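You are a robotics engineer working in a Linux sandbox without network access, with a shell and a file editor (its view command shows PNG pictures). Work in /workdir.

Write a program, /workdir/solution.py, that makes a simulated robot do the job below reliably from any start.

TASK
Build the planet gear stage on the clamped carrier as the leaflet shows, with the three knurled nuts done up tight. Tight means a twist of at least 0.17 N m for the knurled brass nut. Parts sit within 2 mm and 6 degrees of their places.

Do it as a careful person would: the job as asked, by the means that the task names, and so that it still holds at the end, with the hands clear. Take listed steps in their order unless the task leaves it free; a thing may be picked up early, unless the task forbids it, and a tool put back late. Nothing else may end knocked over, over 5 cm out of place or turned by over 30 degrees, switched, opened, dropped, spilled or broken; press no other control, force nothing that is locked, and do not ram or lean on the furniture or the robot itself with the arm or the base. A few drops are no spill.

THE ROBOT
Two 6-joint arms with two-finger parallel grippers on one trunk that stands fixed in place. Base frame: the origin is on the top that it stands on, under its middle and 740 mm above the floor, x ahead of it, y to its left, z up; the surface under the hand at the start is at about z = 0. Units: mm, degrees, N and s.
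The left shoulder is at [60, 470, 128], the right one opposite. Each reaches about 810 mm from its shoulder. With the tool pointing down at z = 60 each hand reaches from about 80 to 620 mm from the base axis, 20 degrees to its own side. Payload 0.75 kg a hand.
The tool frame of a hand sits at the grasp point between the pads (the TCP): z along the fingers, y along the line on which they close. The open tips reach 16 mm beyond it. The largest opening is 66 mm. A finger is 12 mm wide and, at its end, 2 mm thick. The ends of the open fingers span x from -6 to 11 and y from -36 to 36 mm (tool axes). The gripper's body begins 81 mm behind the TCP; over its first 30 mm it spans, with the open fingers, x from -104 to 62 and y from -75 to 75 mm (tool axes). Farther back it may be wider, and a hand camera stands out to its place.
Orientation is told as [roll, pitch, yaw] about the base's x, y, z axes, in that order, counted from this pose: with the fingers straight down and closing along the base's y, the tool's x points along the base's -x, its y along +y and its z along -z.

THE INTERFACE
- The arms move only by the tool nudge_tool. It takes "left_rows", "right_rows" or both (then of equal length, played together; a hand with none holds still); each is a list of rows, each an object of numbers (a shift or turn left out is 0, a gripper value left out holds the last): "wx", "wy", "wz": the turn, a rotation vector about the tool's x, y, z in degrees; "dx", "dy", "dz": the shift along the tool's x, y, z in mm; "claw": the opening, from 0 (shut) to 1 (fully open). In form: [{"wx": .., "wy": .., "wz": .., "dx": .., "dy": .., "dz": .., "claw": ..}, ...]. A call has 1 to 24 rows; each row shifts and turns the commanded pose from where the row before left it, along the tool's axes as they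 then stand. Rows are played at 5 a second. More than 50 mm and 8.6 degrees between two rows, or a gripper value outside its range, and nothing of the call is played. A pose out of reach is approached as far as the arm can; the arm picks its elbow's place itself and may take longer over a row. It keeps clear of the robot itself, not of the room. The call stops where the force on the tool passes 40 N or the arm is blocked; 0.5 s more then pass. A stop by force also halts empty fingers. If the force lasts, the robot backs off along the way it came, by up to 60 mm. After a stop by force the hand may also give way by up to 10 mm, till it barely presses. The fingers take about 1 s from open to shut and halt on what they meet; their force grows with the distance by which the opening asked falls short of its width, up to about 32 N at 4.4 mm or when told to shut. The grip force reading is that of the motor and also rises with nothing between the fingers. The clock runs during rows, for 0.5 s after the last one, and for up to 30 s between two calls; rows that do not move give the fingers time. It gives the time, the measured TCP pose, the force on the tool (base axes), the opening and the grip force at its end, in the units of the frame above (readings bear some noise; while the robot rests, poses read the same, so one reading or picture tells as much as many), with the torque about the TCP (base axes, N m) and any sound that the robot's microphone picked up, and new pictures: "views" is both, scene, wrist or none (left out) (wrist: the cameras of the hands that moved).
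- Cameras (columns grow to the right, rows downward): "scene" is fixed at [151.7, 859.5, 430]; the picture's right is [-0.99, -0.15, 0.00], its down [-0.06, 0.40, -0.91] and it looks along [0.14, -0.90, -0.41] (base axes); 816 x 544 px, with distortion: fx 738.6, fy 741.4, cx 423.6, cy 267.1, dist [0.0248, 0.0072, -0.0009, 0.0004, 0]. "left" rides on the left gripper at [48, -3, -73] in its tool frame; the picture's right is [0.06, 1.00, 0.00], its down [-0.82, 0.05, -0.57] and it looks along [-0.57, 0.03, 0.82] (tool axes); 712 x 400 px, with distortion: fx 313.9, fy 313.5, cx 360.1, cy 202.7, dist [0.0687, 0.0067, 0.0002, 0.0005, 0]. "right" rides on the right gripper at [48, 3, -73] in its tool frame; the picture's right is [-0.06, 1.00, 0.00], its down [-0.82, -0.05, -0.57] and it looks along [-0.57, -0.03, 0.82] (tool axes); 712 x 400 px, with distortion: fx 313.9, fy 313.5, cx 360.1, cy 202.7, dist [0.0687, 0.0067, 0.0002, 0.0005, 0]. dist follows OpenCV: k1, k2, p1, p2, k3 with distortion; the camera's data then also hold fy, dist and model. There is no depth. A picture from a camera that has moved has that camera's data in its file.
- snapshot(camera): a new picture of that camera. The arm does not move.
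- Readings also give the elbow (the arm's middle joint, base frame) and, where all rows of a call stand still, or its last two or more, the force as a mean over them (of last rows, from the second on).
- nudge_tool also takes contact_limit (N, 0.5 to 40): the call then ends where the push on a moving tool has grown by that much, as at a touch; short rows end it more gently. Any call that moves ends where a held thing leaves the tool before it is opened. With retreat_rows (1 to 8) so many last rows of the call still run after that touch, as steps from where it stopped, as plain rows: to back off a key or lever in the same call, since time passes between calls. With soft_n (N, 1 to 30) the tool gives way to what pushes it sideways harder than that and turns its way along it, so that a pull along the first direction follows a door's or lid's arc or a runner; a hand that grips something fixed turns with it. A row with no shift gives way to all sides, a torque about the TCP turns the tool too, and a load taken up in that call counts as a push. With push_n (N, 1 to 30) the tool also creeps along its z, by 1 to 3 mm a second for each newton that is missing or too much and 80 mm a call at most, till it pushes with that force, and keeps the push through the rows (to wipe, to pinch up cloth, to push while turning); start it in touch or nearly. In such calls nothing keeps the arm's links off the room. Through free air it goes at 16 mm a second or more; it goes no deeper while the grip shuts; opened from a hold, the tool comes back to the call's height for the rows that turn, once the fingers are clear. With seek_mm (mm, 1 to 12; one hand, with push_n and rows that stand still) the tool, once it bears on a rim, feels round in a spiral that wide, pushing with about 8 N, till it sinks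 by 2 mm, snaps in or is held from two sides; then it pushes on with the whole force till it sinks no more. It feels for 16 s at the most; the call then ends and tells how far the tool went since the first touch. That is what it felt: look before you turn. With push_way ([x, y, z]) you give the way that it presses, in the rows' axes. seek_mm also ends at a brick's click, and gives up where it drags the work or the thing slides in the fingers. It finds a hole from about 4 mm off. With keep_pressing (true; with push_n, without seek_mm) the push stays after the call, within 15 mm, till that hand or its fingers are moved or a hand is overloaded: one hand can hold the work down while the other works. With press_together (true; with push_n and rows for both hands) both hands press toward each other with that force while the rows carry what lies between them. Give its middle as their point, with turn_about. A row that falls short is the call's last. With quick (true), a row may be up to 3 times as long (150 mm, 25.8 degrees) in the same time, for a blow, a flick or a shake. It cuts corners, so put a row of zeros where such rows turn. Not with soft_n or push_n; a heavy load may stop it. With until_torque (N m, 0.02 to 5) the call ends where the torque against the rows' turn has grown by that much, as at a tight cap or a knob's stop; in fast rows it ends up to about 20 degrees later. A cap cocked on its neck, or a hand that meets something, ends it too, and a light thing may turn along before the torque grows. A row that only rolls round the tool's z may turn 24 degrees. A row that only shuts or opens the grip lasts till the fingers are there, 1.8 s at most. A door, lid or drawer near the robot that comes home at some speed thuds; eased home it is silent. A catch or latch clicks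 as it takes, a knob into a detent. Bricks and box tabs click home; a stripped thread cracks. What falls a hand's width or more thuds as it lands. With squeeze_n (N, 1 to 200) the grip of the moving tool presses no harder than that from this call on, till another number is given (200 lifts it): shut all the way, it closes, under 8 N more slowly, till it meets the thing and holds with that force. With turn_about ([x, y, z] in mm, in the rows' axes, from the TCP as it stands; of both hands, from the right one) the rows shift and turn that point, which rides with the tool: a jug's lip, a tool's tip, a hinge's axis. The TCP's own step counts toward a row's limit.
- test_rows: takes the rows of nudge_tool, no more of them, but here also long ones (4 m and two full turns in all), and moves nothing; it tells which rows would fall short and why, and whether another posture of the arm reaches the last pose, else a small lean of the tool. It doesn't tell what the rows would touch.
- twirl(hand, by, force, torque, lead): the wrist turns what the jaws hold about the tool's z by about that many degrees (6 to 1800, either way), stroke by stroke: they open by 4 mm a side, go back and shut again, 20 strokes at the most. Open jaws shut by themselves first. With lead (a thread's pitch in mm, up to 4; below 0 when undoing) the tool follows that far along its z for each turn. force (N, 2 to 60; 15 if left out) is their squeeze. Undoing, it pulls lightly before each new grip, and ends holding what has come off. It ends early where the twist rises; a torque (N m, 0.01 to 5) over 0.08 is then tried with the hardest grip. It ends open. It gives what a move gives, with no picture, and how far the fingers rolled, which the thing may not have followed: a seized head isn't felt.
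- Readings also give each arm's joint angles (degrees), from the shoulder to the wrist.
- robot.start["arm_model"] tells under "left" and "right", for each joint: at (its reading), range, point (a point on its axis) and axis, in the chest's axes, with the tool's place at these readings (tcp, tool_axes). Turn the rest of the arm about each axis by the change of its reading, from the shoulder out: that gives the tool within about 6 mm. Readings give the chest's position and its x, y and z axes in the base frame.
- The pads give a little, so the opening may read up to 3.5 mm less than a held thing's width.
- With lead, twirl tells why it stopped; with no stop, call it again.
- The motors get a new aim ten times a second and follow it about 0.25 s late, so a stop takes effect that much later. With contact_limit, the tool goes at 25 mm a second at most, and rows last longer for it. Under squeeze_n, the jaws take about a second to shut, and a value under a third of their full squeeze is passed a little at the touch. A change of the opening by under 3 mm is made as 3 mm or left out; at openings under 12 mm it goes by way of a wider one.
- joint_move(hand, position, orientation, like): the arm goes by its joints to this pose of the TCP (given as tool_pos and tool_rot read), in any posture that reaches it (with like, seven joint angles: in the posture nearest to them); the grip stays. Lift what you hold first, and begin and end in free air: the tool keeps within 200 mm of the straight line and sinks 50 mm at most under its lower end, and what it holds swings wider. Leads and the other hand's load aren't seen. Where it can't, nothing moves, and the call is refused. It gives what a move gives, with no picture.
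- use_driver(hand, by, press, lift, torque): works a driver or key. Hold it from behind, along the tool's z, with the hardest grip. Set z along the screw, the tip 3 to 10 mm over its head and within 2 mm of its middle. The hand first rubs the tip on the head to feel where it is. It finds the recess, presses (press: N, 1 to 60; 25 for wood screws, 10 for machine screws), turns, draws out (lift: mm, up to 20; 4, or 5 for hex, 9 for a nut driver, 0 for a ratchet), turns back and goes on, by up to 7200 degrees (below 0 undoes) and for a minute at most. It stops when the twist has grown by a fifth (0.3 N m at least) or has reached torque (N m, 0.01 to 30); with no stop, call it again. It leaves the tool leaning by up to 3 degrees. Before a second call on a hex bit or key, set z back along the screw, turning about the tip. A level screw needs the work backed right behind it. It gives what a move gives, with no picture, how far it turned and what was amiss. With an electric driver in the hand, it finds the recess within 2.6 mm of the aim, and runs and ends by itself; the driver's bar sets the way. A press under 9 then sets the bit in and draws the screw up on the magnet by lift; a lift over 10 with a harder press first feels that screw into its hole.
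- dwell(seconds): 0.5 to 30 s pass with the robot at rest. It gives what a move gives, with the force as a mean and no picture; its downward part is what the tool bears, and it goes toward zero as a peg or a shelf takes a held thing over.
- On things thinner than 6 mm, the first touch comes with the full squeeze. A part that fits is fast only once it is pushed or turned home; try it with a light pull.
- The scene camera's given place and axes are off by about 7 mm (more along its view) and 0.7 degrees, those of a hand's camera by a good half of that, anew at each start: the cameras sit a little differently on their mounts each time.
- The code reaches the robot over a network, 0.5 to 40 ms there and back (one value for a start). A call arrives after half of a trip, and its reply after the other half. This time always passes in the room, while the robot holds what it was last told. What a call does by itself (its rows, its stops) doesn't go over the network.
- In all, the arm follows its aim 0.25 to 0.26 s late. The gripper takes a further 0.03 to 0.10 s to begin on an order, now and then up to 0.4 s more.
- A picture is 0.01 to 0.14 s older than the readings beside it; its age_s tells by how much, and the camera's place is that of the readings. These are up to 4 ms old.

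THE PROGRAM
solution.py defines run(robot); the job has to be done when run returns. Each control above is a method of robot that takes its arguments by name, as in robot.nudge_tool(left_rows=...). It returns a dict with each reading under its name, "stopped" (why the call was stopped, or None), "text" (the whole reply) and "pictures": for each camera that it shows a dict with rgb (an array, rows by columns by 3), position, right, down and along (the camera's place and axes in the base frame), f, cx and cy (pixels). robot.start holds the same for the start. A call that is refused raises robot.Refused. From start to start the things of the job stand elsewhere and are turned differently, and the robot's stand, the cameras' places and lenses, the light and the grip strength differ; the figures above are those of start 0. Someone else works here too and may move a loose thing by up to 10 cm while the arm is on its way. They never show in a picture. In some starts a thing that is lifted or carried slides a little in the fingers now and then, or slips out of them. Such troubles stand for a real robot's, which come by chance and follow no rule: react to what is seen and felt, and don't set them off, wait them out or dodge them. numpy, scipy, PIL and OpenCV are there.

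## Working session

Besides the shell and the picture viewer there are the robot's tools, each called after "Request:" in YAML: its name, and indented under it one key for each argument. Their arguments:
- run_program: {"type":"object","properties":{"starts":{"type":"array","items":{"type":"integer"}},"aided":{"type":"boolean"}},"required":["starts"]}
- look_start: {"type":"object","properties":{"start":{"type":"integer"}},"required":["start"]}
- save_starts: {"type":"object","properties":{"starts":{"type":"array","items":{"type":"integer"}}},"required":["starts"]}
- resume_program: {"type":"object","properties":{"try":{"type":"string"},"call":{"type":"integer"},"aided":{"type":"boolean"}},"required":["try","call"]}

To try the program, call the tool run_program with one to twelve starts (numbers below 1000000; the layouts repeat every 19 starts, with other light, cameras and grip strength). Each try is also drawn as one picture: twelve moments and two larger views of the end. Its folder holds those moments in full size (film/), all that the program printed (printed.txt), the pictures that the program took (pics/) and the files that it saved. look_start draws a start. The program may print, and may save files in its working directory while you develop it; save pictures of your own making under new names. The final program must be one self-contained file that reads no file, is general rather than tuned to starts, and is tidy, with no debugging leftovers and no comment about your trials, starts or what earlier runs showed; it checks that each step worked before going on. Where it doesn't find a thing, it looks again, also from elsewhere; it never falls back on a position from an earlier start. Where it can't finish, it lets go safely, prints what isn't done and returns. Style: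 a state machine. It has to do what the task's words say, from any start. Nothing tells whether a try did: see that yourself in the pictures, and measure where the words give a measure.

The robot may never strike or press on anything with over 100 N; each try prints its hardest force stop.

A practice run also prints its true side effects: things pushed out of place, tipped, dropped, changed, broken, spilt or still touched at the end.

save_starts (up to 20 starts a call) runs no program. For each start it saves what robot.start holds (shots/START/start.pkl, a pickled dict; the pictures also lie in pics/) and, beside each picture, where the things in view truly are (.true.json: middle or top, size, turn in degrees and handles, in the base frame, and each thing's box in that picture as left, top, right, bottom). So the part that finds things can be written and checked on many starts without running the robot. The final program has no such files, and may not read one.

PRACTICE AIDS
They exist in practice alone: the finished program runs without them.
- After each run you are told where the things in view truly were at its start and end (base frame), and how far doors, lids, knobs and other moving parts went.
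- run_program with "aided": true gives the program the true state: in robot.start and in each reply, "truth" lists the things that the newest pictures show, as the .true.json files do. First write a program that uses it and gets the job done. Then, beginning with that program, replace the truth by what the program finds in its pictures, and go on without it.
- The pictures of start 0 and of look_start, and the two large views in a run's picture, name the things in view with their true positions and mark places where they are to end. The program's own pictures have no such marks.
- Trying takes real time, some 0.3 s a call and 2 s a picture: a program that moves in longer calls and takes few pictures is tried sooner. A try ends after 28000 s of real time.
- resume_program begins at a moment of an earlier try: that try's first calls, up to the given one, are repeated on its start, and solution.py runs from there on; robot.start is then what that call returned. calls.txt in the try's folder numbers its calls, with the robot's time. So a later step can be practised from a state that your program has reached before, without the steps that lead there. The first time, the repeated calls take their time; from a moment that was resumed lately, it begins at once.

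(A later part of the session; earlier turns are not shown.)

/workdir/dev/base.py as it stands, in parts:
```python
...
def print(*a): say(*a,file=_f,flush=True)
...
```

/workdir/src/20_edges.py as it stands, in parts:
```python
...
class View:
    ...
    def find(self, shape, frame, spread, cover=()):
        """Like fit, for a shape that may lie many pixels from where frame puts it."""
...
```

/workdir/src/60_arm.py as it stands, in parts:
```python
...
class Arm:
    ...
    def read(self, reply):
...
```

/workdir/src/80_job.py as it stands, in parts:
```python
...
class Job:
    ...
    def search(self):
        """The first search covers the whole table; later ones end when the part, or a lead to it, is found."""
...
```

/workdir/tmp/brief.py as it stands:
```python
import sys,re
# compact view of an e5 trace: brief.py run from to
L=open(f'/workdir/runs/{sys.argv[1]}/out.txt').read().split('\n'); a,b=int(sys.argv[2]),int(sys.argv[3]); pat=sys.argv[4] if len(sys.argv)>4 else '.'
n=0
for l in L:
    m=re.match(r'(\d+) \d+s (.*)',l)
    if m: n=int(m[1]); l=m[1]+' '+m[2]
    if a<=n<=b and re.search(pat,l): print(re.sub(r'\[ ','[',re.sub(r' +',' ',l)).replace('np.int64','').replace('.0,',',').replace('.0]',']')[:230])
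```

```bash
cd /workdir && python tmp/brief.py 024_start147 0 1000 'STATE|placed|dip|RING' | awk '/STATE INSERT 12/{p=1} p' | cut -c1-200 | head -40; ls runs | tr '\n' ' '
```

```text
403 STATE INSERT 12
404 dip r [1.4 -0.1 2. ] h 9.0 off 1.4 tilt 0.2 F [0.7 -1.4 3.1]
405 dip [0.2 -1.8 3. ] h -2.4 off 2.0 tilt 0.3 F [4.8 -6. 11.5]
405 STATE LOWER 12
406 dip [0.9 0.5 6.7] h -2.9 off 1.1 tilt 0.5 F [-4.5 8.3 11.5]
407 dip c [0.3 -1. 1.1] h -9.8 off 1.0 tilt 0.2 F [-0.4 2.4 6.2]
408 dip [0.3 -1. 0. ] h -9.8 off 1.0 tilt 0.2 F [3.5 -3.1 7.2]
409 STATE CHECK 12
410 placed 0.56 n156 [0.8 -0.3 2.4 1. 1.1 0. ] TRUE [335. 75.] [58, 68] t4 y177.0
410 placed 0.56 n156 [0.5 -0.4 3.3 1.1 1.5 0. ] TRUE [335. 75.] [58, 68] t4 y177.0
410 RING [1.2 0.2] 0.80 n95 [0.7 0.3]
410 STATE CENTRE 13
410 STATE CHOOSE 13
410 STATE APPROACH 13
412 STATE GRASP 13
413 dip r [0.5 -1.3 0.3] F [-0.4 0.2 3.5]
415 STATE CARRY 13
417 STATE INSERT 13
418 dip r [0.9 0.4 1.3] h 8.3 off 1.1 tilt 0.4 F [1.7 -0.3 2.9]
419 dip [0.3 -3.3 1.9] h -6.3 off 0.3 tilt 0.4 F [3.3 -5. 4. ]
419 STATE START_NUT 13
420 dip [0.6 -0. 2.9] h -6.4 off 0.4 tilt 0.4 F [0.7 1.2 8.5]
422 STATE REACH_NUT 13
002_start0 003_start0 003_start1 003_start10 003_start11 003_start14 003_start6 004_start0 004_start1 004_start10 004_start13 005_start0 005_start10 005_start13 005_start8 006_start0 006_start10 006_start13 006_start4 007_start0 007_start4 007_start6 007_start9 008_start0 008_start4 008_start6 008_start9 009_start10 009_start13 010_start19 010_start23 010_start25 010_start28 011_start23 012_start96 012_start97 013_start100 013_start102 013_start106 013_start108 013_start110 013_start112 013_start113 013_start98 014_start100 014_start106 014_start96 014_start97 015_start103 015_start96 016_start103 017_start103 018_start114 018_start117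 018_start121 018_start123 019_start114 019_start117 019_start121 019_start123 020_start116 020_start119 021_start134 021_start135 021_start136 021_start141 022_start133 022_start137 022_start138 022_start139 022_start140 022_start142 023_start142 024_start143 024_start145 024_start146 024_start147 
```

```bash
cd /workdir && cat > tmp/pz.py <<'E'
import re,glob,sys
# measured height at CHECK against the true one
want=sys.argv[1:]
for f in sorted(glob.glob('runs/*/out.txt')):
    L=open(f).read().split('\n'); st=None
    for i,l in enumerate(L):
        m=re.search(r'STATE (\w+) (\d+)',l)
        if m: st=(m[1],int(m[2])); first=True
        if st and st[0]=='PRESS' and m and str(st[1]) in want: print('   PRESS')
        if st and st[0]=='CHECK' and str(st[1]) in want and 'placed' in l and 'placed' in L[i+1]:
            g=lambda l:(re.search(r'placed (\S+)',l)[1], re.search(r'\[(.*?)\]',l)[1].split()[2])
            print(f[5:-8],st[1],g(l),g(L[i+1]),l[l.find('TRUE'):].split(']',1)[-1])
E
python tmp/pz.py 12
```

```text
014_start106 12 ('0.73', '-0.6') ('0.70', '-0.2')  [54.0, 62.0] t0
014_start97 12 ('0.73', '-1.5') ('0.71', '-1.1')  [54.0, 62.0] t0
015_start103 12 ('0.56', '-1.7') ('0.44', '0.4')  [44.0, 61.0] t0 y150.0
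015_start96 12 ('0.51', '-0.2') ('0.51', '0.1')  [44.0, 61.0] t0 y-90.0
018_start117 12 ('0.69', '1.') ('0.64', '4.6')  [14.0, 68.0] t0 y160.0
018_start121 12 ('0.70', '0.8') ('0.69', '2.5')  [14.0, 68.0] t0 y46.0
020_start116 12 ('0.72', '-2.2') ('0.51', '0.')  [24.0, 40.0] t0 y125.0
020_start119 12 ('0.18', '-2.2') ('0.24', '2.8')  
020_start119 12 ('0.22', '-2.9') ('0.26', '1.7')  
020_start119 12 ('0.18', '0.2') ('0.25', '2.6')  
021_start134 12 ('0.52', '2.3') ('0.51', '3.7')  [57.0, 68.0] t4 y-163.0
021_start135 12 ('0.56', '3.2') ('0.55', '3.8')  [59.0, 68.0] t2 y-123.0
   PRESS
021_start135 12 ('0.73', '-1.3') ('0.42', '2.')  [54.0, 62.0] t0 y-123.0
021_start136 12 ('0.64', '4.7') ('0.63', '5.5')  [59.0, 68.0] t2 y141.0
   PRESS
021_start136 12 ('0.77', '-0.7') ('0.49', '2.5')  [54.0, 62.0] t0 y141.0
021_start141 12 ('0.64', '3.1') ('0.61', '4.2')  [58.0, 68.0] t3 y-49.0
   PRESS
021_start141 12 ('0.76', '-1.3') ('0.40', '1.2')  [54.0, 62.0] t0 y-50.0
022_start137 12 ('0.60', '-1.9') ('0.41', '3.9')  [54.0, 62.0] t0 y113.0
022_start138 12 ('0.73', '-0.7') ('0.49', '0.7')  [54.0, 62.0] t0 y-178.0
022_start140 12 ('0.35', '-0.8') ('0.40', '8.4')  [58.0, 79.0] t22 y101.0
022_start140 12 ('0.28', '0.8') ('0.35', '8.6')  [58.0, 79.0] t22 y101.0
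022_start140 12 ('0.31', '2.6') ('0.33', '8.3')  [58.0, 79.0] t22 y101.0
022_start142 12 ('0.84', '-0.5') ('0.43', '3.1')  [54.0, 62.0] t0 y58.0
024_start143 12 ('0.78', '2.7') ('0.78', '3.4')  [58.0, 68.0] t3 y94.0
024_start146 12 ('0.84', '-1.') ('0.73', '-0.5')  [54.0, 62.0] t0 y90.0
024_start147 12 ('0.56', '2.4') ('0.56', '3.3')  [58.0, 68.0] t4 y177.0
```

```bash
cd /workdir && cat src/20_edges.py
```

```text
# ---------------------------------------------------------------- pictures and edge fitting

class Shape:
    """Edges of a thing in its own frame, and the upright tubes that make it opaque.

    rims: (x, y, radius, z, arc, weight), where arc says which half shows as an edge.
    sides: (x, y, radius, z0, z1, weight), the outlines of upright cylinders.
    lines: (from, to, facing, weight), seen only from the side that facing points to.
    tubes: (x, y, inner radius, outer radius, z0, z1).
    """

    ALL, NEAR, FAR = 0, 1, -1

    def __init__(self, rims=(), sides=(), lines=(), tubes=()):
        self.rims, self.sides, self.lines = list(rims), list(sides), list(lines)
        self.tubes = np.array(list(tubes), float).reshape(-1, 6)

    def moved(self, x, y, z, yaw=0.0):
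        frame = upright(x, y, z, yaw)

        def xy(item):
            return tuple(apply(frame, [item[0], item[1], 0])[:2])

        return Shape([(*xy(r), r[2], r[3] + z, *r[4:]) for r in self.rims],
                     [(*xy(s), s[2], s[3] + z, s[4] + z, s[5]) for s in self.sides],
                     [(apply(frame, a), apply(frame, b), frame[:3, :3] @ n, w) for a, b, n, w in self.lines],
                     [(*xy(t), t[2], t[3], t[4] + z, t[5] + z) for t in self.tubes])

    def __add__(self, other):
        return Shape(self.rims + other.rims, self.sides + other.sides, self.lines + other.lines,
                     np.vstack([self.tubes, other.tubes]))

    def samples(self, eye, spacing):
        """Points, tangents and weights along the edges, for a camera at eye."""
        out = []
        for x, y, radius, z, arc, weight in self.rims:
            angles = np.linspace(0, 2 * np.pi, max(12, int(6.3 * radius / spacing)), endpoint=False)
            outward = np.c_[np.cos(angles), np.sin(angles), 0 * angles]
            if arc:
                outward = outward[arc * outward[:, :2] @ unit(eye[:2] - (x, y)) > -0.1]
            out.append((outward * radius + (x, y, z), np.cross(UP, outward), weight))
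        lines = [(a, b, weight) for a, b, facing, weight in self.lines if np.dot(facing, eye - a) >= 0]
        for x, y, radius, z0, z1, weight in self.sides:
            away = eye[:2] - (x, y)
            if norm(away) > 1.2 * radius:
                half = np.degrees(np.arccos(radius / norm(away)))
                for sign in (-1, 1):
                    foot = polar(radius, bearing_of(away) + sign * half) + (x, y)
                    lines.append(((*foot, z0), (*foot, z1), weight))
        for a, b, weight in lines:
            along = np.subtract(b, a)
            count = max(2, int(norm(along) / spacing))
            shares = (np.arange(count)[:, None] + 0.5) / count
            out.append((a + shares * along, np.tile(unit(along), (count, 1)), weight))
        return (np.vstack([o[0] for o in out]), np.vstack([o[1] for o in out]),
                np.concatenate([np.full(len(o[0]), float(o[2])) for o in out]))

    def hides(self, points, eye, margin=-0.25):
        """Which of the points lie behind a tube, grown by margin, for a camera at eye."""
        hidden = np.zeros(len(points), bool)
        ray = eye - points
        rise = np.where(abs(ray[:, 2]) < 1e-6, 1e-6, ray[:, 2])
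        flat = (ray[:, :2] ** 2).sum(1) + 1e-9
        for x, y, inner, outer, z0, z1 in self.tubes:
            a, b = (z0 - margin - points[:, 2]) / rise, (z1 + margin - points[:, 2]) / rise
            enter, leave = np.maximum(np.minimum(a, b), 0), np.minimum(np.maximum(a, b), 1)
            start = points[:, :2] - (x, y)
            closest = np.clip(-(start * ray[:, :2]).sum(1) / flat, enter, leave)
            near, first, last = (np.linalg.norm(start + t[:, None] * ray[:, :2], axis=1)
                                 for t in (closest, enter, leave))
            hidden |= (leave > enter) & (near < outer + margin) & (np.maximum(first, last) > inner - margin)
        return hidden

    def gap(self, points):
        """How near each point comes to a tube."""
        gap = np.full(points.shape[:-1], np.inf)
        for x, y, inner, outer, z0, z1 in self.tubes:
            radius = np.hypot(points[..., 0] - x, points[..., 1] - y)
            aside = np.maximum(radius - outer, inner - radius) if inner else radius - outer
            over = np.maximum(points[..., 2] - z1, z0 - points[..., 2])
            gap = np.minimum(gap, np.hypot(aside.clip(0), over.clip(0)) + np.minimum(np.maximum(aside, over), 0))
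        return gap


SCORE = attrgetter('score')


@dataclass
class Fit:
    pose: np.ndarray
    score: float          # share of the visible edge points that lie on an edge of the picture
    count: int            # number of visible edge points
    info: np.ndarray      # what the edges alone tell about a step of the pose


class View:
    """A picture, the pose of its camera, and the pixels that the fingers leave free."""

    def __init__(self, picture):
        self.rgb = picture['rgb'].astype(np.float32)
        self.focal = np.array([picture['f'], picture.get('fy', picture['f'])])
        self.centre = np.array([picture['cx'], picture['cy']])
        self.dist = np.array(picture.get('dist', np.zeros(5)), float)
        axes = np.array([picture['right'], picture['down'], picture['along']]).T
        self.camera = pose(Rotation.from_matrix(axes).as_matrix(), picture['position'])
        self.free = np.ones(self.rgb.shape[:2], bool)
        self.smooth = cv2.GaussianBlur(self.rgb, (0, 0), 0.7)

    @property
    def eye(self):
        return self.camera[:3, 3]

    def without(self, mask):
        """The same view with fewer free pixels."""
        view = copy(self)
        view.tint, view.free = self.tint, self.free & ~mask
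        return view

    def project(self, points):
        local = apply(inverse(self.camera), points)
        flat = local[..., :2] / np.maximum(local[..., 2:], 1.0)
        x, y = flat[..., 0], flat[..., 1]
        r2 = np.minimum(x * x + y * y, 4.0)
        k1, k2, p1, p2, k3 = self.dist
        gain = 1 + r2 * (k1 + r2 * (k2 + r2 * k3))
        bent = np.stack([x * gain + 2 * p1 * x * y + p2 * (r2 + 2 * x * x),
                         y * gain + 2 * p2 * x * y + p1 * (r2 + 2 * y * y)], -1)
        return bent * self.focal + self.centre

    def rays(self, pixels):
        lens = np.array([[self.focal[0], 0, self.centre[0]], [0, self.focal[1], self.centre[1]], [0, 0, 1]])
        flat = cv2.undistortPoints(np.array(pixels, float).reshape(-1, 1, 2), lens, self.dist).reshape(-1, 2)
        return np.c_[flat, np.ones(len(flat))] @ self.camera[:3, :3].T

    def on_level(self, pixels, z):
        """Where the rays through the pixels meet the level z."""
        rays = self.rays(pixels)
        return self.eye + rays * ((z - self.eye[2]) / np.minimum(rays[:, 2:], -0.05))

    def shows(self, pixels, border=3):
        height, width = self.free.shape
        u, v = np.round(pixels).astype(int).T
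        inside = (u >= border) & (u < width - border) & (v >= border) & (v < height - border)
        return inside & self.free[np.clip(v, 0, height - 1), np.clip(u, 0, width - 1)]

    def edges(self, shape, frame, cover=(), pitch=3.0):
        """The shape's visible edge points, their tangents and weights, about pitch pixels apart.

        cover lists the (shape, pose) pairs of other things that may be in the way.
        """
        eye = apply(inverse(frame), self.eye)
        points, tangents, weights = shape.samples(eye, pitch * norm(eye) / self.focal[0])
        world = apply(frame, points)
        keep = self.shows(self.project(world))
        keep[keep] = ~shape.hides(points[keep], eye)
        for other, other_frame in cover:
            back = inverse(other_frame)
            keep[keep] = ~other.hides(apply(back, world[keep]), apply(back, self.eye), 0.7)
        return points[keep], tangents[keep], weights[keep]

    def normals(self, frame, points, tangents):
        """The pixels of edge points and the edges' normals there."""
        pixels = self.project(apply(frame, points))
        along = unit(self.project(apply(frame, points + 0.1 * tangents)) - pixels)
        return pixels, along[:, ::-1] * (1, -1)

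    def nearest_edges(self, pixels, normals, reach):
        """Offset along each normal to the likeliest edge within reach, and that edge's contrast."""
        offsets = np.arange(-np.ceil(reach) - 1, np.ceil(reach) + 1.1, 0.5)
        grid = (pixels[:, None] + offsets[:, None] * normals[:, None]).astype(np.float32)
        aside = (0.8 * normals[:, None, ::-1] * (1, -1)).astype(np.float32)
        profile = sum(cv2.remap(self.smooth, grid + side * aside, None, cv2.INTER_CUBIC,
                                borderMode=cv2.BORDER_REPLICATE) for side in (-1, 1)) / 2
        slope = np.linalg.norm(profile[:, 2:] - profile[:, :-2], axis=2)
        before, here, after = slope[:, :-2], slope[:, 1:-1], slope[:, 2:]
        contrast = here / (profile[:, 2:-2].mean(2) + 40)
        merit = np.sqrt(contrast) * np.exp(-(offsets[2:-2] / reach) ** 2) * (here >= before) * (here > after)
        at = np.arange(len(pixels)), merit.argmax(1)
        fine = 0.25 * (before[at] - after[at]) / np.minimum(before[at] - 2 * here[at] + after[at], -1e-6)
        return offsets[2:-2][at[1]] + np.clip(fine, -0.25, 0.25), contrast[at] * (merit[at] > 0)

    def match(self, frame, points, tangents, weights, reach):
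        """Offsets to the picture's edges, their robust weights, and their rates of change with a step."""
        pixels, normals = self.normals(frame, points, tangents)
        offsets, contrast = self.nearest_edges(pixels, normals, reach)
        trust = weights * np.clip(contrast / 0.08 - 0.25, 0, 1) / (1 + (offsets / (0.4 * reach)) ** 2) ** 2
        world = apply(frame, points)
        shift = np.stack([((self.project(world + 0.1 * axis) - pixels) * normals).sum(1) * 10
                          for axis in np.eye(3)], 1)
        return offsets, trust, np.c_[shift, np.radians(np.cross(world - frame[:3, 3], shift))]

    def fit(self, shape, frame, spread, cover=(), reaches=(4, 3, 2, 1.5, 1.5), prior=None):
        """Pose of the shape that lays its edges on the picture's, starting at frame.

        spread gives how far the pose may lie from the prior (frame, if left out): six standard
        deviations or their covariance.
        """
        prior = frame if prior is None else prior
        spread = np.asarray(spread, float)
        stiffness = np.linalg.inv(spread if spread.ndim == 2 else np.diag(spread ** 2))
        for reach in reaches:
            points, tangents, weights = self.edges(shape, frame, cover)
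            if len(points) < 8:
                return Fit(frame, 0.0, len(points), np.zeros((6, 6)))
            for _ in range(2):
                offsets, trust, rates = self.match(frame, points, tangents, weights, reach)
                weighted = rates.T * trust * (1.5 / reach) ** 2
                info = weighted @ rates
                pull = weighted @ offsets + stiffness @ step_between(frame, prior)
                frame = stepped(frame, np.linalg.solve(info + stiffness, pull))
        return Fit(frame, float(trust.sum() / weights.sum()), len(points), info)

    def find(self, shape, frame, spread, cover=()):
        """Like fit, for a shape that may lie many pixels from where frame puts it."""
        sight = unit(frame[:3, 3] - self.eye)
        deep = np.sqrt(sight @ spread[:3, :3] @ sight)
        radius = 2 + 3 * np.sqrt(np.linalg.eigvalsh(spread[:3, :3])[-1])
        starts = [self.search(shape, shifted(frame, depth * sight), radius, cover)
                  for depth in ((-1.3 * deep, 0, 1.3 * deep) if deep > 4 else (0,))]
        if abs(self.project(starts[0][:3, 3]) - self.project(frame[:3, 3])).max() > 2:
            starts.append(frame)
        reaches = (9, 7, 5, 4, 3, 2, 2) if radius > 12 else (5, 3, 2, 2)
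        return max((self.fit(shape, start, spread, cover, reaches, frame) for start in starts), key=SCORE)

    def search(self, shape, frame, radius, cover=()):
        """The frame, shifted across the line of sight by up to radius mm to where its edges fit best."""
        points, tangents, weights = self.edges(shape, frame, cover, pitch=4.0)
        if len(points) < 8:
            return frame
        middle = apply(frame, points.mean(0))
        depth = (middle - self.eye) @ self.camera[:3, 2]
        span = int(np.ceil(radius * self.focal[0] / depth))
        pixels, normals = self.normals(frame, points, tangents)
        ways = np.round(bearing_of(normals.T) / 22.5).astype(int) % 8
        maps = np.pad(self.edge_maps, ((0, 0), (span, span), (span, span)), constant_values=0.15)
        votes = np.zeros((2 * span + 1, 2 * span + 1), np.float32)
        for (u, v), way, weight in zip(np.round(pixels).astype(int), ways, weights):
            votes += weight * maps[way, v:v + 2 * span + 1, u:u + 2 * span + 1]
        best = np.array(np.unravel_index(votes.argmax(), votes.shape))[::-1] - span
        return shifted(frame, self.eye + depth * self.rays(self.project(middle) + best)[0] - middle)

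    @cached_property
    def edge_maps(self):
        """For eight directions, how clearly each pixel lies on an edge across that direction."""
        image = cv2.GaussianBlur(self.rgb, (0, 0), 1.2)
        light = image.mean(2, keepdims=True) + 40
        gx, gy = (cv2.Sobel(image, -1, *order, scale=0.125) / light for order in ((1, 0), (0, 1)))
        xx, xy, yy = (gx * gx).sum(2), (gx * gy).sum(2), (gy * gy).sum(2)
        total = xx + yy + 1e-9
        strength = np.clip(np.sqrt(total) / 0.08 - 0.15, 0, 1)
        maps = []
        for way in range(8):
            c, s = polar(1, 22.5 * way).astype(np.float32)
            maps.append(np.where(self.free, strength * ((c * c * xx + 2 * c * s * xy + s * s * yy) / total) ** 3, 0.15))
        return np.array(maps, np.float32)

    @cached_property
    def cast(self):
        """Redness, blueness and brightness (logarithms), each counted from that of the green table."""
        logs = np.log(cv2.GaussianBlur(self.rgb, (0, 0), 1.0) + 4)
        cast = np.dstack([logs[..., 0] - logs[..., 1], logs[..., 2] - logs[..., 1], logs[..., 1]])
        green = (cast[..., 0] < -0.18) & (cast[..., 1] < 0.05) & (cast[..., 2] > 4.0) & self.free
        return cast - np.median(cast[green] if green.sum() > 500 else cast.reshape(-1, 3), axis=0)

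    @cached_property
    def tint(self):
        """The same, counted from the table nearby, which takes out soft shadows."""
        rough = cv2.morphologyEx(self.cast[..., 2], cv2.MORPH_GRADIENT, np.ones((11, 11))) > 0.2
        plain = ((abs(self.cast) < (0.12, 0.12, 0.8)).all(2) & ~rough & self.free).astype(np.float32)
        return self.cast - cv2.blur(self.cast * plain[..., None], (61, 61)) / (cv2.blur(plain, (61, 61))[..., None] + 0.005)

    @cached_property
    def warm(self):
        """The pixels that are redder than the table, as bare metal is."""
        return self.tint[..., 0] > 0.12

    @cached_property
    def metals(self):
        """How far each pixel looks like a yellow metal, and how far like a grey one, from 0 to 1."""
        yellow, bare = np.clip([(-self.tint[..., 1] - 0.1) / 0.25, (self.tint[..., 0] - 0.02) / 0.1], 0, 1)
        return yellow, bare * (1 - yellow)

    @cached_property
    def marked(self):
        """The pixels that don't show the table."""
        return self.warm | (abs(self.tint[..., 1]) > 0.2) | (abs(self.tint[..., 2]) > 0.3)


def filled(pieces, size):
    """The mask of an outline, given by the pixels of each of its convex pieces."""
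    mask = np.zeros(size, np.uint8)
    for pixels in pieces:
        cv2.fillConvexPoly(mask, cv2.convexHull(np.round(pixels * 8).astype(np.int32)), 1, shift=3)
    return mask > 0


def grown(mask, pixels):
    disc = cv2.getStructuringElement(cv2.MORPH_ELLIPSE, (2 * pixels + 1, 2 * pixels + 1))
    return cv2.dilate(mask.astype(np.uint8), disc) > 0
```

```bash
cd /workdir && for k in "0 1 2" "3 4 5" "6 7 8" 9 10 11; do echo "== $k"; python tmp/pz.py $k | grep -E '^02' | sed -E "s/^[0-9_a-z]+ [0-9]+ //; s/[()',]//g" | awk '{printf "%s/%s:%s|%s; ", $1,$2,$4,$5}' | fold -w 2000; echo; done
```

```text
== 0 1 2
0.50/1.1:6.9|[12.0; 0.78/0.:5.9|[12.0; 0.45/0.8:6.5|[12.0; 0.58/-0.9:5.1|[12.0; 0.73/-0.8:4.2|[12.0; 0.38/0.1:5.6|[12.0; 0.43/0.3:5.6|[12.0; 0.64/0.1:5.2|[12.0; 0.75/0.:3.3|[12.0; 0.50/-0.1:6.2|[12.0; 0.58/-0.4:1.6|[12.0; 0.59/0.5:6.|[12.0; 0.65/-0.5:3.2|[12.0; 0.66/-0.4:5.4|[12.0; 0.74/-0.5:3.8|[12.0; 0.39/-0.1:6.6|[23.0; 0.20/-4.6:1.1|[23.0; 0.35/-6.1:0.8|[23.0; 0.85/-0.7:2.5|[12.0; 0.48/0.:5.1|[12.0; 0.70/-0.7:4.8|[12.0; 0.61/-0.6:5.3|[12.0; 0.81/-0.3:3.5|[12.0; 0.60/-0.4:2.5|[12.0; 0.87/-0.4:4.2|[12.0; 0.13/-4.:5.|[24.0; 0.18/5.8:8.6|[24.0; 0.17/0.:6.2|[24.0; 0.74/-0.6:5.5|[12.0; 0.51/-0.2:5.|[12.0; 0.50/-0.6:3.6|[12.0; 0.76/-0.4:4.6|[12.0; 0.78/-0.3:4.|[12.0; 0.65/-0.3:3.9|[12.0; 0.82/-0.8:3.2|[12.0; 0.59/-0.2:4.8|[12.0; 0.67/-0.8:4.6|[12.0; 0.66/-0.8:5.|[12.0; 0.78/-0.5:3.5|[12.0; 0.69/-0.9:3.3|[12.0; 0.48/-0.1:6.3|[12.0; 0.75/-0.:3.3|[12.0; 0.58/-0.7:4.6|[12.0; 0.80/-0.6:3.9|[12.0; 0.48/-0.2:5.5|[12.0; 0.63/-0.5:5.4|[12.0; 
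== 3 4 5
0.50/0.9:3.5|[24.0; 0.65/2.5:5.9|[24.0; 0.65/2.6:6.|[24.0; 0.48/1.3:3.9|[24.0; 0.57/1.1:4.4|[24.0; 0.57/0.9:3.7|[24.0; 0.55/1.5:3.3|[24.0; 0.58/1.1:2.9|[24.0; 0.65/2.:4.7|[24.0; 0.61/0.9:4.|[24.0; 0.63/2.4:4.4|[24.0; 0.61/2.1:4.5|[24.0; 0.67/0.7:3.6|[24.0; 0.49/2.2:4.3|[24.0; 0.58/1.6:3.4|[24.0; 0.60/0.6:3.6|[24.0; 0.59/1.6:4.2|[24.0; 0.60/2.2:4.7|[24.0; 0.65/0.8:3.5|[24.0; 0.56/2.:4.3|[24.0; 0.54/2.2:4.6|[24.0; 0.57/1.7:4.6|[24.0; 0.68/-0.8:4.|[24.0; 0.70/2.3:4.|[24.0; 0.60/1.2:3.7|[24.0; 0.64/1.6:4.2|[24.0; 0.64/2.1:5.3|[24.0; 0.66/2.3:5.8|[24.0; 0.64/1.8:4.6|[24.0; 0.62/2.1:4.6|[24.0; 0.57/0.9:3.9|[24.0; 0.54/1.1:3.|[24.0; 0.64/1.:3.6|[24.0; 0.56/1.:3.9|[24.0; 0.56/1.7:4.|[24.0; 0.55/0.3:3.3|[24.0; 0.56/0.6:4.2|[24.0; 0.63/1.7:4.2|[24.0; 0.61/1.4:4.|[24.0; 
== 6 7 8
0.35/-2.5:5.3|; 0.43/-1.6:5.6|; 0.32/-1.:6.9|; 0.27/-1.3:5.|; 0.35/-1.2:6.6|; 0.64/-0.7:1.2|[26.0; 0.88/-0.3:1.|[26.0; 0.80/-0.4:5.2|[26.0; 0.79/-0.3:1.|[26.0; 0.75/-0.8:0.1|[26.0; 0.71/-0.1:1.3|[26.0; 0.89/-1.1:-0.2|[26.0; 0.91/-1.1:-0.2|[26.0; 0.88/-0.7:1.|[26.0; 0.92/-0.7:-0.1|[26.0; 0.91/-0.8:-0.1|[26.0; 0.76/-0.5:6.3|[26.0; 0.93/-0.4:0.3|[26.0; 0.92/-0.7:-0.1|[26.0; 0.82/-0.7:6.2|[26.0; 0.90/-0.7:0.7|[26.0; 0.87/-0.5:0.3|[26.0; 0.87/-1.1:5.1|[26.0; 0.91/-1.:-0.2|[26.0; 0.90/-1.1:-0.1|[26.0; 0.96/-0.9:-0.|[26.0; 0.92/-0.6:0.|[26.0; 0.93/-0.5:0.3|[26.0; 0.76/-0.8:3.9|[26.0; 0.95/-0.9:-0.1|[26.0; 0.95/-0.9:6.6|[26.0; 0.82/-0.5:6.5|[26.0; 0.92/-0.3:0.4|[26.0; 0.88/-0.8:1.3|[26.0; 0.89/-0.7:6.1|[26.0; 0.94/0.1:0.9|[26.0; 0.89/-0.7:0.3|[26.0; 0.93/-0.6:0.3|[26.0; 0.83/-0.5:0.7|[26.0; 0.91/-0.8:0.2|[26.0; 0.89/-0.6:0.5|[26.0; 
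== 9
0.05/-0.9:7.3|; 0.03/0.1:7.|; 0.03/-1.:7.2|; 0.64/0.6:3.4|[24.0; 0.69/-1.1:-0.2|[24.0; 0.74/-2.:1.7|[24.0; 0.82/-2.2:1.2|[24.0; 0.69/-2.:-1.2|[24.0; 0.81/-1.5:0.1|[24.0; 0.77/-2.2:2.3|[24.0; 0.76/-2.:-1.6|[24.0; 0.80/-1.7:1.1|[24.0; 0.79/-0.5:4.5|[24.0; 0.72/0.1:2.6|[24.0; 0.62/-1.5:3.1|[24.0; 
== 10
0.59/3.7:4.3|[58.0; 0.69/-1.5:-1.|[52.0; 0.17/10.6:15.5|; 0.13/10.5:15.9|; 0.12/11.5:3.3|; 0.54/0.:5.2|[14.0; 0.52/0.2:3.9|[14.0; 0.64/0.9:4.3|[14.0; 0.66/1.1:3.|[14.0; 0.67/0.1:3.9|[14.0; 0.67/-0.3:4.3|[14.0; 0.68/0.4:2.|[14.0; 0.71/0.:3.1|[14.0; 0.67/-0.4:2.9|[14.0; 0.61/0.3:4.5|[14.0; 0.58/0.3:4.4|[14.0; 
== 11
0.10/-2.:6.8|; 0.09/0.2:11.5|; 0.06/0.:8.3|; 0.14/-2.7:4.2|; 0.14/-3.6:3.4|; 0.12/-3.1:6.6|; 0.56/1.5:3.5|[44.0; 0.55/-0.9:3.3|[44.0; 0.62/-0.1:3.1|[44.0; 0.52/-0.3:1.7|[44.0; 0.61/-0.7:4.2|[44.0; 0.56/-0.1:2.9|[44.0; 0.62/0.2:0.2|[44.0; 0.58/-1.1:3.|[44.0; 0.64/-0.7:1.9|[44.0; 0.59/-0.7:3.3|[44.0; 0.61/-0.8:-0.3|[44.0; 
```

```bash
cd /workdir && for r in 023_start142 024_start143 024_start146 024_start147; do echo == $r; python tmp/brief.py $r 0 1000 'RING|STATE CENTRE' | cut -c1-100 | tr '\n' ';'; echo; done; cat src/30_fingers.py | head -40
```

```text
== 023_start142
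198 RING [-1.1 -1.5] 0.29 159 [([321, -48], 151.0), ([322, -1], 29.0), ([361, -25], 82.0), ([333, -2;199 RING [-1.7 -2. ] 0.50 160 [([322, -48], 148.0), ([322, -2], 26.0), ([361, -24], 79.0), ([334, -2;200 RING [-1. -2.4] 0.47 160 [([322, -48], 130.0), ([322, -2], 8.0), ([362, -24], 62.0), ([334, -27];201 RING [-1. -2.3] 0.48 162 [([322, -49], 117.0), ([322, -3], -5.0), ([362, -24], 49.0), ([334, -27;203 RING [-0.6 -2.2] 0.40 161 [([322, -48], 90.0), ([322, -3], -32.0), ([362, -24], 23.0), ([335, -2;205 RING [-0.9 -2.2] 0.61 157 [([322, -48], 91.0), ([322, -2], -32.0), ([362, -24], 24.0), ([335, -2;
== 024_start143
197 RING [-0.2 -2.4] 0.76 n192 [-0.3 -2. ];197 STATE CENTRE 10;201 RING [-5.8 -6.2] 0.41 n63 [-0.3 -2. ];202 RING [-5.7 -6.1] 0.43 n64 [-0.3 -2. ];203 RING [-5.6 -6.2] 0.49 n63 [-0.3 -2. ];204 RING [-5.6 -6.2] 0.38 n63 [-0.3 -2. ];205 RING [-5. -7.1] 0.48 n68 [-0.3 -1. ];206 RING [-0.9 -0.4] 0.45 n64 [-1.3 0. ];208 STATE CENTRE 10;492 RING [-1.7 -0.3] 0.74 n175 [-2. -1.3];492 STATE CENTRE 11;496 RING [-1.4 -0.7] 0.42 n77 [-2. -1.3];497 RING [-1.4 -0.7] 0.46 n78 [-2. -1.3];498 RING [-1.3 -0.8] 0.46 n78 [-2. -1.3];499 RING [-1.1 -0.9] 0.46 n76 [-2. -1.3];500 RING [-7.7 3.2] 0.48 n68 [-2. -1.3];501 RING [-7.9 3. ] 0.58 n69 [-2. -1.3];502 RING [-7.9 3. ] 0.56 n69 [-1. -1.3];504 STATE CENTRE 11;509 RING [-1.9 -1.3] 0.43 n61 [-1. -1.3];510 RING [-1.9 -1.3] 0.48 n63 [-1. -1.3];511 RING [-1.9 -1.3] 0.48 n61 [-1. -1.3];512 RING [-1.2 -1.3] 0.40 n54 [-1. -1.3];514 STATE CENTRE 11;522 RING [-1.4 -0.3] 0.53 n89 [-1. -1.3];523 RING [-1.3 -0.4] 0.53 n91 [-1. -1.3];524 RING [-1.3 -0.4] 0.54 n88 [-1. -1.3];525 RING [-1.2 -0.1] 0.54 n71 [-1. -1.3];526 RING [-0.4 -5.2] 0.48 n81 [-1. -0.3];527 RING [-0. -0.] 0.23 n80 [-1.3 1.7];529 STATE CENTRE 11;544 RING [-0.9 1.4] 0.78 n188 [-1.3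 1.7];544 STATE CENTRE 12;548 RING [-1. 1.2] 0.38 n86 [-1.3 1.7];549 RING [-1. 1.3] 0.37 n84 [-1.3 1.7];550 RING [-0.5 1.5] 0.48 n84 [-1.3 1.7];551 RING [-0.3 1.7] 0.39 n84 [-1.3 0.7];552 RING [-0. 0.] 0.35 n84 [-1.3 0.7];554 STATE CENTRE 12;568 RING [-1.1 0.9] 0.75 n157 [-1.3 1. ];568 STATE CENTRE 13;572 RING [-0.6 1. ] 0.48 n85 [-1.3 1. ];573 RING [-0.5 1. ] 0.47 n84 [-1.3 1. ];574 RING [-0.5 1. ] 0.49 n83 [-1.3 1. ];575 RING [-0.4 0.4] 0.37 n82 [-1.3 1. ];577 STATE CENTRE 13;
== 024_start146
407 RING [-1.5 0.5] 0.70 n181 [-0.7 1. ];407 STATE CENTRE 10;412 RING [-0. -0.] 0.31 n63 [-0.7 1. ];414 STATE CENTRE 10;428 RING [-0.8 0.5] 0.48 n155 [-0.7 1. ];428 STATE CENTRE 11;443 RING [-1.7 0.6] 0.76 n165 [-0.7 1. ];443 STATE CENTRE 12;448 RING [-0.9 0.8] 0.48 n64 [-0.7 1. ];449 RING [-0.9 0.8] 0.50 n63 [-0.7 1. ];450 RING [-0.9 0.6] 0.50 n62 [-0.7 1. ];451 RING [-0.5 0.6] 0.48 n61 [-0.7 1. ];453 STATE CENTRE 12;466 RING [-1.5 1. ] 0.69 n151 [-0.7 1. ];466 STATE CENTRE 13;471 RING [-7.5 1. ] 0.52 n59 [-0.7 1. ];472 RING [-0.7 0.5] 0.48 n64 [-0.7 1. ];473 RING [-7.8 1.2] 0.52 n60 [-0.7 1. ];474 RING [-0.3 0.3] 0.48 n62 [-0.7 0. ];476 STATE CENTRE 13;
== 024_start147
353 RING [0.9 0.1] 0.43 n118 [1.7 0. ];353 STATE CENTRE 10;370 RING [0.8 -0.1] 0.60 n162 [1. -0.3];370 STATE CENTRE 11;384 RING [1.1 0.1] 0.77 n172 [1. -0.3];384 STATE CENTRE 12;410 RING [1.2 0.2] 0.80 n95 [0.7 0.3];410 STATE CENTRE 13;
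# ---------------------------------------------------------------- the gripper (tool axes)

FULL_OPENING = 66.0
TIP = 16.0                                  # how far the fingertips reach beyond the TCP
TIP_FRONT, TIP_BACK = 8.4, -1.45            # where a fingertip's end lies along x
FRONT_EDGE = np.array([0.201, 0.436, -1.0])
BACK_EDGE = np.array([-0.362, 0.101, -1.0])
BODY = np.array([(x, y * side, z) for side in (-1, 1) for x, y, z in (
    (62, 15, -70), (62, 20, -100), (40, 25, -70), (25, 45, -65), (25, 75, -65), (0, 75, -65), (-30, 75, -65),
    (-30, 45, -65), (-55, 25, -85), (-80, 25, -88), (-104, 25, -88), (-104, 25, -135), (-30, 75, -105),
    (25, 75, -105), (40, 30, -150), (-50, 30, -150), (35, 40, -200), (-35, 40, -200))], float)


def finger_corners(opening):
    """Outer front, inner front and inner back corner of the fingertip on the +y side."""
    y = opening / 2 - 0.04
    return np.array([[TIP_FRONT, y + 1.96, TIP], [TIP_FRONT, y, TIP], [TIP_BACK, y, TIP]])


def finger_shape(opening):
    outer, front, back = finger_corners(opening)
    edges = [(front - (1, 0, 0), back + (1, 0, 0), 2), (back + 2 * BACK_EDGE, back + 38 * BACK_EDGE, 1),
             (outer + 2 * FRONT_EDGE, outer + 36 * FRONT_EDGE, 1)]
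    return Shape(lines=[(a * (1, side, 1), b * (1, side, 1), np.zeros(3), weight)
                        for side in (-1, 1) for a, b, weight in edges])


def finger_points(opening):
    """Points all over both fingers."""
    outer, front, back = finger_corners(opening)
    sections = []
    for height in (0, 5, 11, 18, 26, 35, 46, 60):
        a, b = outer + height * FRONT_EDGE, back + height * BACK_EDGE
        sections += [np.linspace(a, (b[0], a[1], a[2]), 3), np.linspace((a[0], b[1], a[2]), b, 3)]
    return np.vstack([np.vstack(sections) * (1, side, 1) for side in (-1, 1)])


def blank_fingers(view, tool, opening):
    """Marks the pixels of the view that the fingers cover."""
    outer, front, back = finger_corners(opening)
```

```bash
cd /workdir && python tmp/brief.py 024_start147 58 131 'PLAN|held|dip|grip|SET|lying|EXAM' | cut -c1-200
```

```text
58 EXAMINED pin 90 heading 15 [212.7 145.2 5. ] level 0.0 score 0.70 truly [([208, 144, 5], 90, 102.0)]
58 PLAN pin left cost 8.2 at [212.7 145.2] tilt 90 score 2.00 lean 40 span 10 -> [216. 208.] tilt 0 lean 50
60 lying True 0.28 [202.1 143.2 5. ] 12 [([208, 144, 5], 90, 102.0)]
61 lying True 0.29 [204.2 144.2 5. ] 12 [([208, 144, 5], 90, 102.0)]
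62 dip r [1.2 0.9 0.7] F [0.3 -0.5 4. ]
62 lying True 0.23 [196.6 143.5 5. ] 9 [([208, 144, 5], 90, 102.0)]
63 dip r [-1. 2. 0.] F [-2.9 3.3 2.6]
64 dip r [0.5 0.2 0. ] F [-1.5 2.2 3.3]
65 grip 0 -> 8.7
66 held 0.19/0.71 n78 [24.4 2.3 15. -1. 29.8 -2.1] h 53.6 sw 30
66 held tilt 60 [205.5 139.7 87.1] truly [([211, 142, 105], 89, 98.0)]
66 STATE SET_DOWN 0
70 held 0.58/0.61 n128 [-1.9 1. -0.4 -0.6 -1.8 0.5] h 2.2 sw 28
70 held tilt 2 [219.8 208.7 45.4] truly [([223, 209, 65], 30, -50.0)]
71 dip [1.5 -0.7 1.5] F [0.5 -0.8 4.7]
72 grip 27 -> 26.7
73 SETBACK 5 it could not be stood up at [238. 213.7 85. ]
73 SET 0 [216. 208.]
76 EXAMINED pin 90 heading 39 [221.7 204.5 5. ] level 0.0 score 0.65 truly [([217, 203, 5], 90, -56.0)]
76 PLAN pin left cost 7.3 at [221.7 204.5] tilt 90 score 2.00 lean 40 span 10 -> [216. 240.] tilt 0 lean 50
78 lying True 0.32 [214.4 199. 5. ] 36 [([217, 203, 5], 90, -56.0)]
79 lying True 0.39 [219.8 202.6 5. ] 36 [([217, 203, 5], 90, -56.0)]
80 dip r [1.7 0.9 -0.3] F [1.4 0.8 3.7]
80 lying True 0.24 [209.7 194.9 5. ] 36 [([217, 203, 5], 90, -56.0)]
81 dip r [1.9 -0.6 1.1] F [2.3 -0.2 4.2]
82 grip 0 -> 8.5
83 held 0.47/0.70 n85 [15.2 0.2 8.8 -0.1 28.6 -0.4] h 65.5 sw 29
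83 held tilt 61 [214.8 194. 98.5] truly [([220, 200, 106], 90, -56.0)]
83 STATE SET_DOWN 0
87 held 0.70/0.71 n67 [-0.3 0. -0.1 -0. -0.2 -0. ] h 0.3 sw 28
87 held tilt 1 [216.9 239.6 43.6] truly [([212, 237, 59], 151, 133.0)]
88 dip [0.3 -0.4 -0.3] F [2. -0.3 4.3]
89 grip 26 -> 26.4
90 SETBACK 6 it could not be stood up at [227.3 243.9 79.7]
90 SET 0 [216. 240.]
93 EXAMINED pin 90 heading 28 [197.7 231.6 5. ] level 0.0 score 0.61 truly [([194, 230, 5], 90, 114.0)]
93 PLAN pin left cost 8.3 at [212.7 145.2] tilt 90 score 2.00 lean 36 span 10 -> [216. 144.] tilt 0 lean 54
94 SETBACK 7 it was not where it had been seen at [272.7 161.1 120.2]
97 EXAMINED pin 90 heading 24 [197.8 232. 5. ] level 0.0 score 0.65 truly [([194, 230, 5], 90, 114.0)]
97 PLAN pin left cost 7.3 at [197.8 232. ] tilt 90 score 2.00 lean 40 span 10 -> [216. 240.] tilt 0 lean 50
99 lying True 0.36 [193. 228.7 5. ] 30 [([194, 230, 5], 90, 114.0)]
100 lying True 0.31 [194.6 228.9 5. ] 27 [([194, 230, 5], 90, 114.0)]
101 dip r [-0.7 1.1 -0.2] F [0.2 1.3 3.1]
101 lying True 0.21 [187. 224.9 5. ] 27 [([194, 230, 5], 90, 114.0)]
102 dip r [1.3 -1. -0.1] F [2.5 -0.9 3.6]
103 grip 0 -> 8.5
104 held 0.26/0.82 n73 [19.7 1.7 15.1 -0.8 25.8 -2.4] h 57.2 sw 26
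104 held tilt 64 [191.9 223. 89.4] truly [([196, 227, 105], 90, 118.0)]
104 STATE SET_DOWN 0
108 held 0.79/0.51 n127 [2.7 1.8 0.5 -1. 1.7 0.9] h 1.8 sw 28
108 held tilt 2 [213.2 240.9 45. ] truly [([219, 242, 62], 26, -65.0)]
109 dip [0.1 -0.4 0.9] F [1.1 -0.4 3.1]
110 grip 26 -> 26.4
111 SETBACK 8 it could not be stood up at [236.1 246.9 83.3]
111 SET 0 [216. 240.]
114 EXAMINED pin 90 heading 23 [214.4 237.4 5. ] level 0.0 score 0.65 truly [([210, 236, 5], 90, -68.0)]
114 PLAN pin left cost 7.2 at [214.4 237.4] tilt 90 score 2.00 lean 40 span 10 -> [216. 240.] tilt 0 lean 50
116 lying True 0.40 [214. 238. 5.] 23 [([210, 236, 5], 90, -68.0)]
117 lying True 0.42 [213.1 236.7 5. ] 26 [([210, 236, 5], 90, -68.0)]
118 dip r [0.6 -0.5 0.8] F [2.7 0.4 3.5]
118 lying True 0.22 [204. 231.3 5. ] 26 [([210, 236, 5], 90, -68.0)]
119 dip r [-0.3 0.2 -0.4] F [0.3 -0.2 2.6]
120 grip 0 -> 8.7
121 held 0.20/0.73 n42 [19.1 1.7 15. -0.8 25.9 -2.6] h 57.3 sw 26
121 held tilt 64 [207.8 230. 89.6] truly [([212, 234, 105], 90, -63.0)]
121 STATE SET_DOWN 0
125 held 0.79/0.79 n133 [2.6 2. 0.5 -1. 1.7 1.1] h 2.1 sw 28
125 held tilt 2 [212.2 241. 45.3] truly [([218, 242, 62], 154, 130.0)]
126 dip [0.2 -1.3 1.2] F [1. 0. 2.8]
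127 grip 27 -> 26.7
128 SETBACK 9 it could not be stood up at [234.2 246.6 83.8]
128 SET 0 [216. 240.]
131 EXAMINED pin 90 heading 21 [214.6 235. 5. ] level 0.0 score 0.64 truly [([211, 234, 5], 90, 113.0)]
131 PLAN pin left cost 7.3 at [214.6 235. ] tilt 90 score 2.00 lean 40 span 10 -> [216. 240.] tilt 0 lean 50
```

```bash
cd /workdir && cat tmp/crops.py; ls runs/024_start147/ov | awk -F_ '$1>=58 && $1<=90' | tr '\n' ' '; rm -f tmp/a.png; python - <<'E'
import cv2,numpy as np
d='/workdir/runs/024_start147/ov/'
L=['0060_lying','0061_lying','0062_lying','0066_held','0070_held','0083_held']
ims=[cv2.resize(cv2.imread(d+x+'.jpg')[100:800,300:1150],None,fx=.7,fy=.7,interpolation=cv2.INTER_AREA) for x in L]
cv2.imwrite('/workdir/tmp/a.png',np.vstack([np.hstack(ims[:3]),np.hstack(ims[3:])]))
E
```

```text
import sys,cv2,numpy as np
def crop(f,size=300,out=250):
    im=cv2.imread(f); m=((im[...,1]>200)&(im[...,0]<90)&(im[...,2]<90))|((im[...,2]>200)&(im[...,0]<70)&(im[...,1]<70))
    c=np.median(np.argwhere(m),0)[::-1] if m.any() else np.array(im.shape[1::-1])/2
    return cv2.resize(cv2.getRectSubPix(im,(size,size),(float(c[0]),float(c[1]))),(out,out),interpolation=cv2.INTER_AREA)
T=[]
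for a in sys.argv[1:]:
    run,ns=a.split(':')
    for n in ns.split(','):
        t=np.hstack([crop(f'/workdir/runs/{run}/ov/{int(n):04d}_{k}.jpg') for k in('top','side')]); cv2.putText(t,run[-3:]+':'+n,(4,16),0,.5,(0,255,255),1); T.append(t)
while len(T)%3: T.append(T[0]*0)
cv2.imwrite('/workdir/tmp/a.png',np.vstack([np.hstack(T[i:i+3]) for i in range(0,len(T),3)]))
0058_side.jpg 0058_top.jpg 0060_lying.jpg 0061_lying.jpg 0062_lying.jpg 0066_held.jpg 0070_held.jpg 0076_side.jpg 0076_top.jpg 0078_lying.jpg 0079_lying.jpg 0080_lying.jpg 0083_held.jpg 0087_held.jpg 
```

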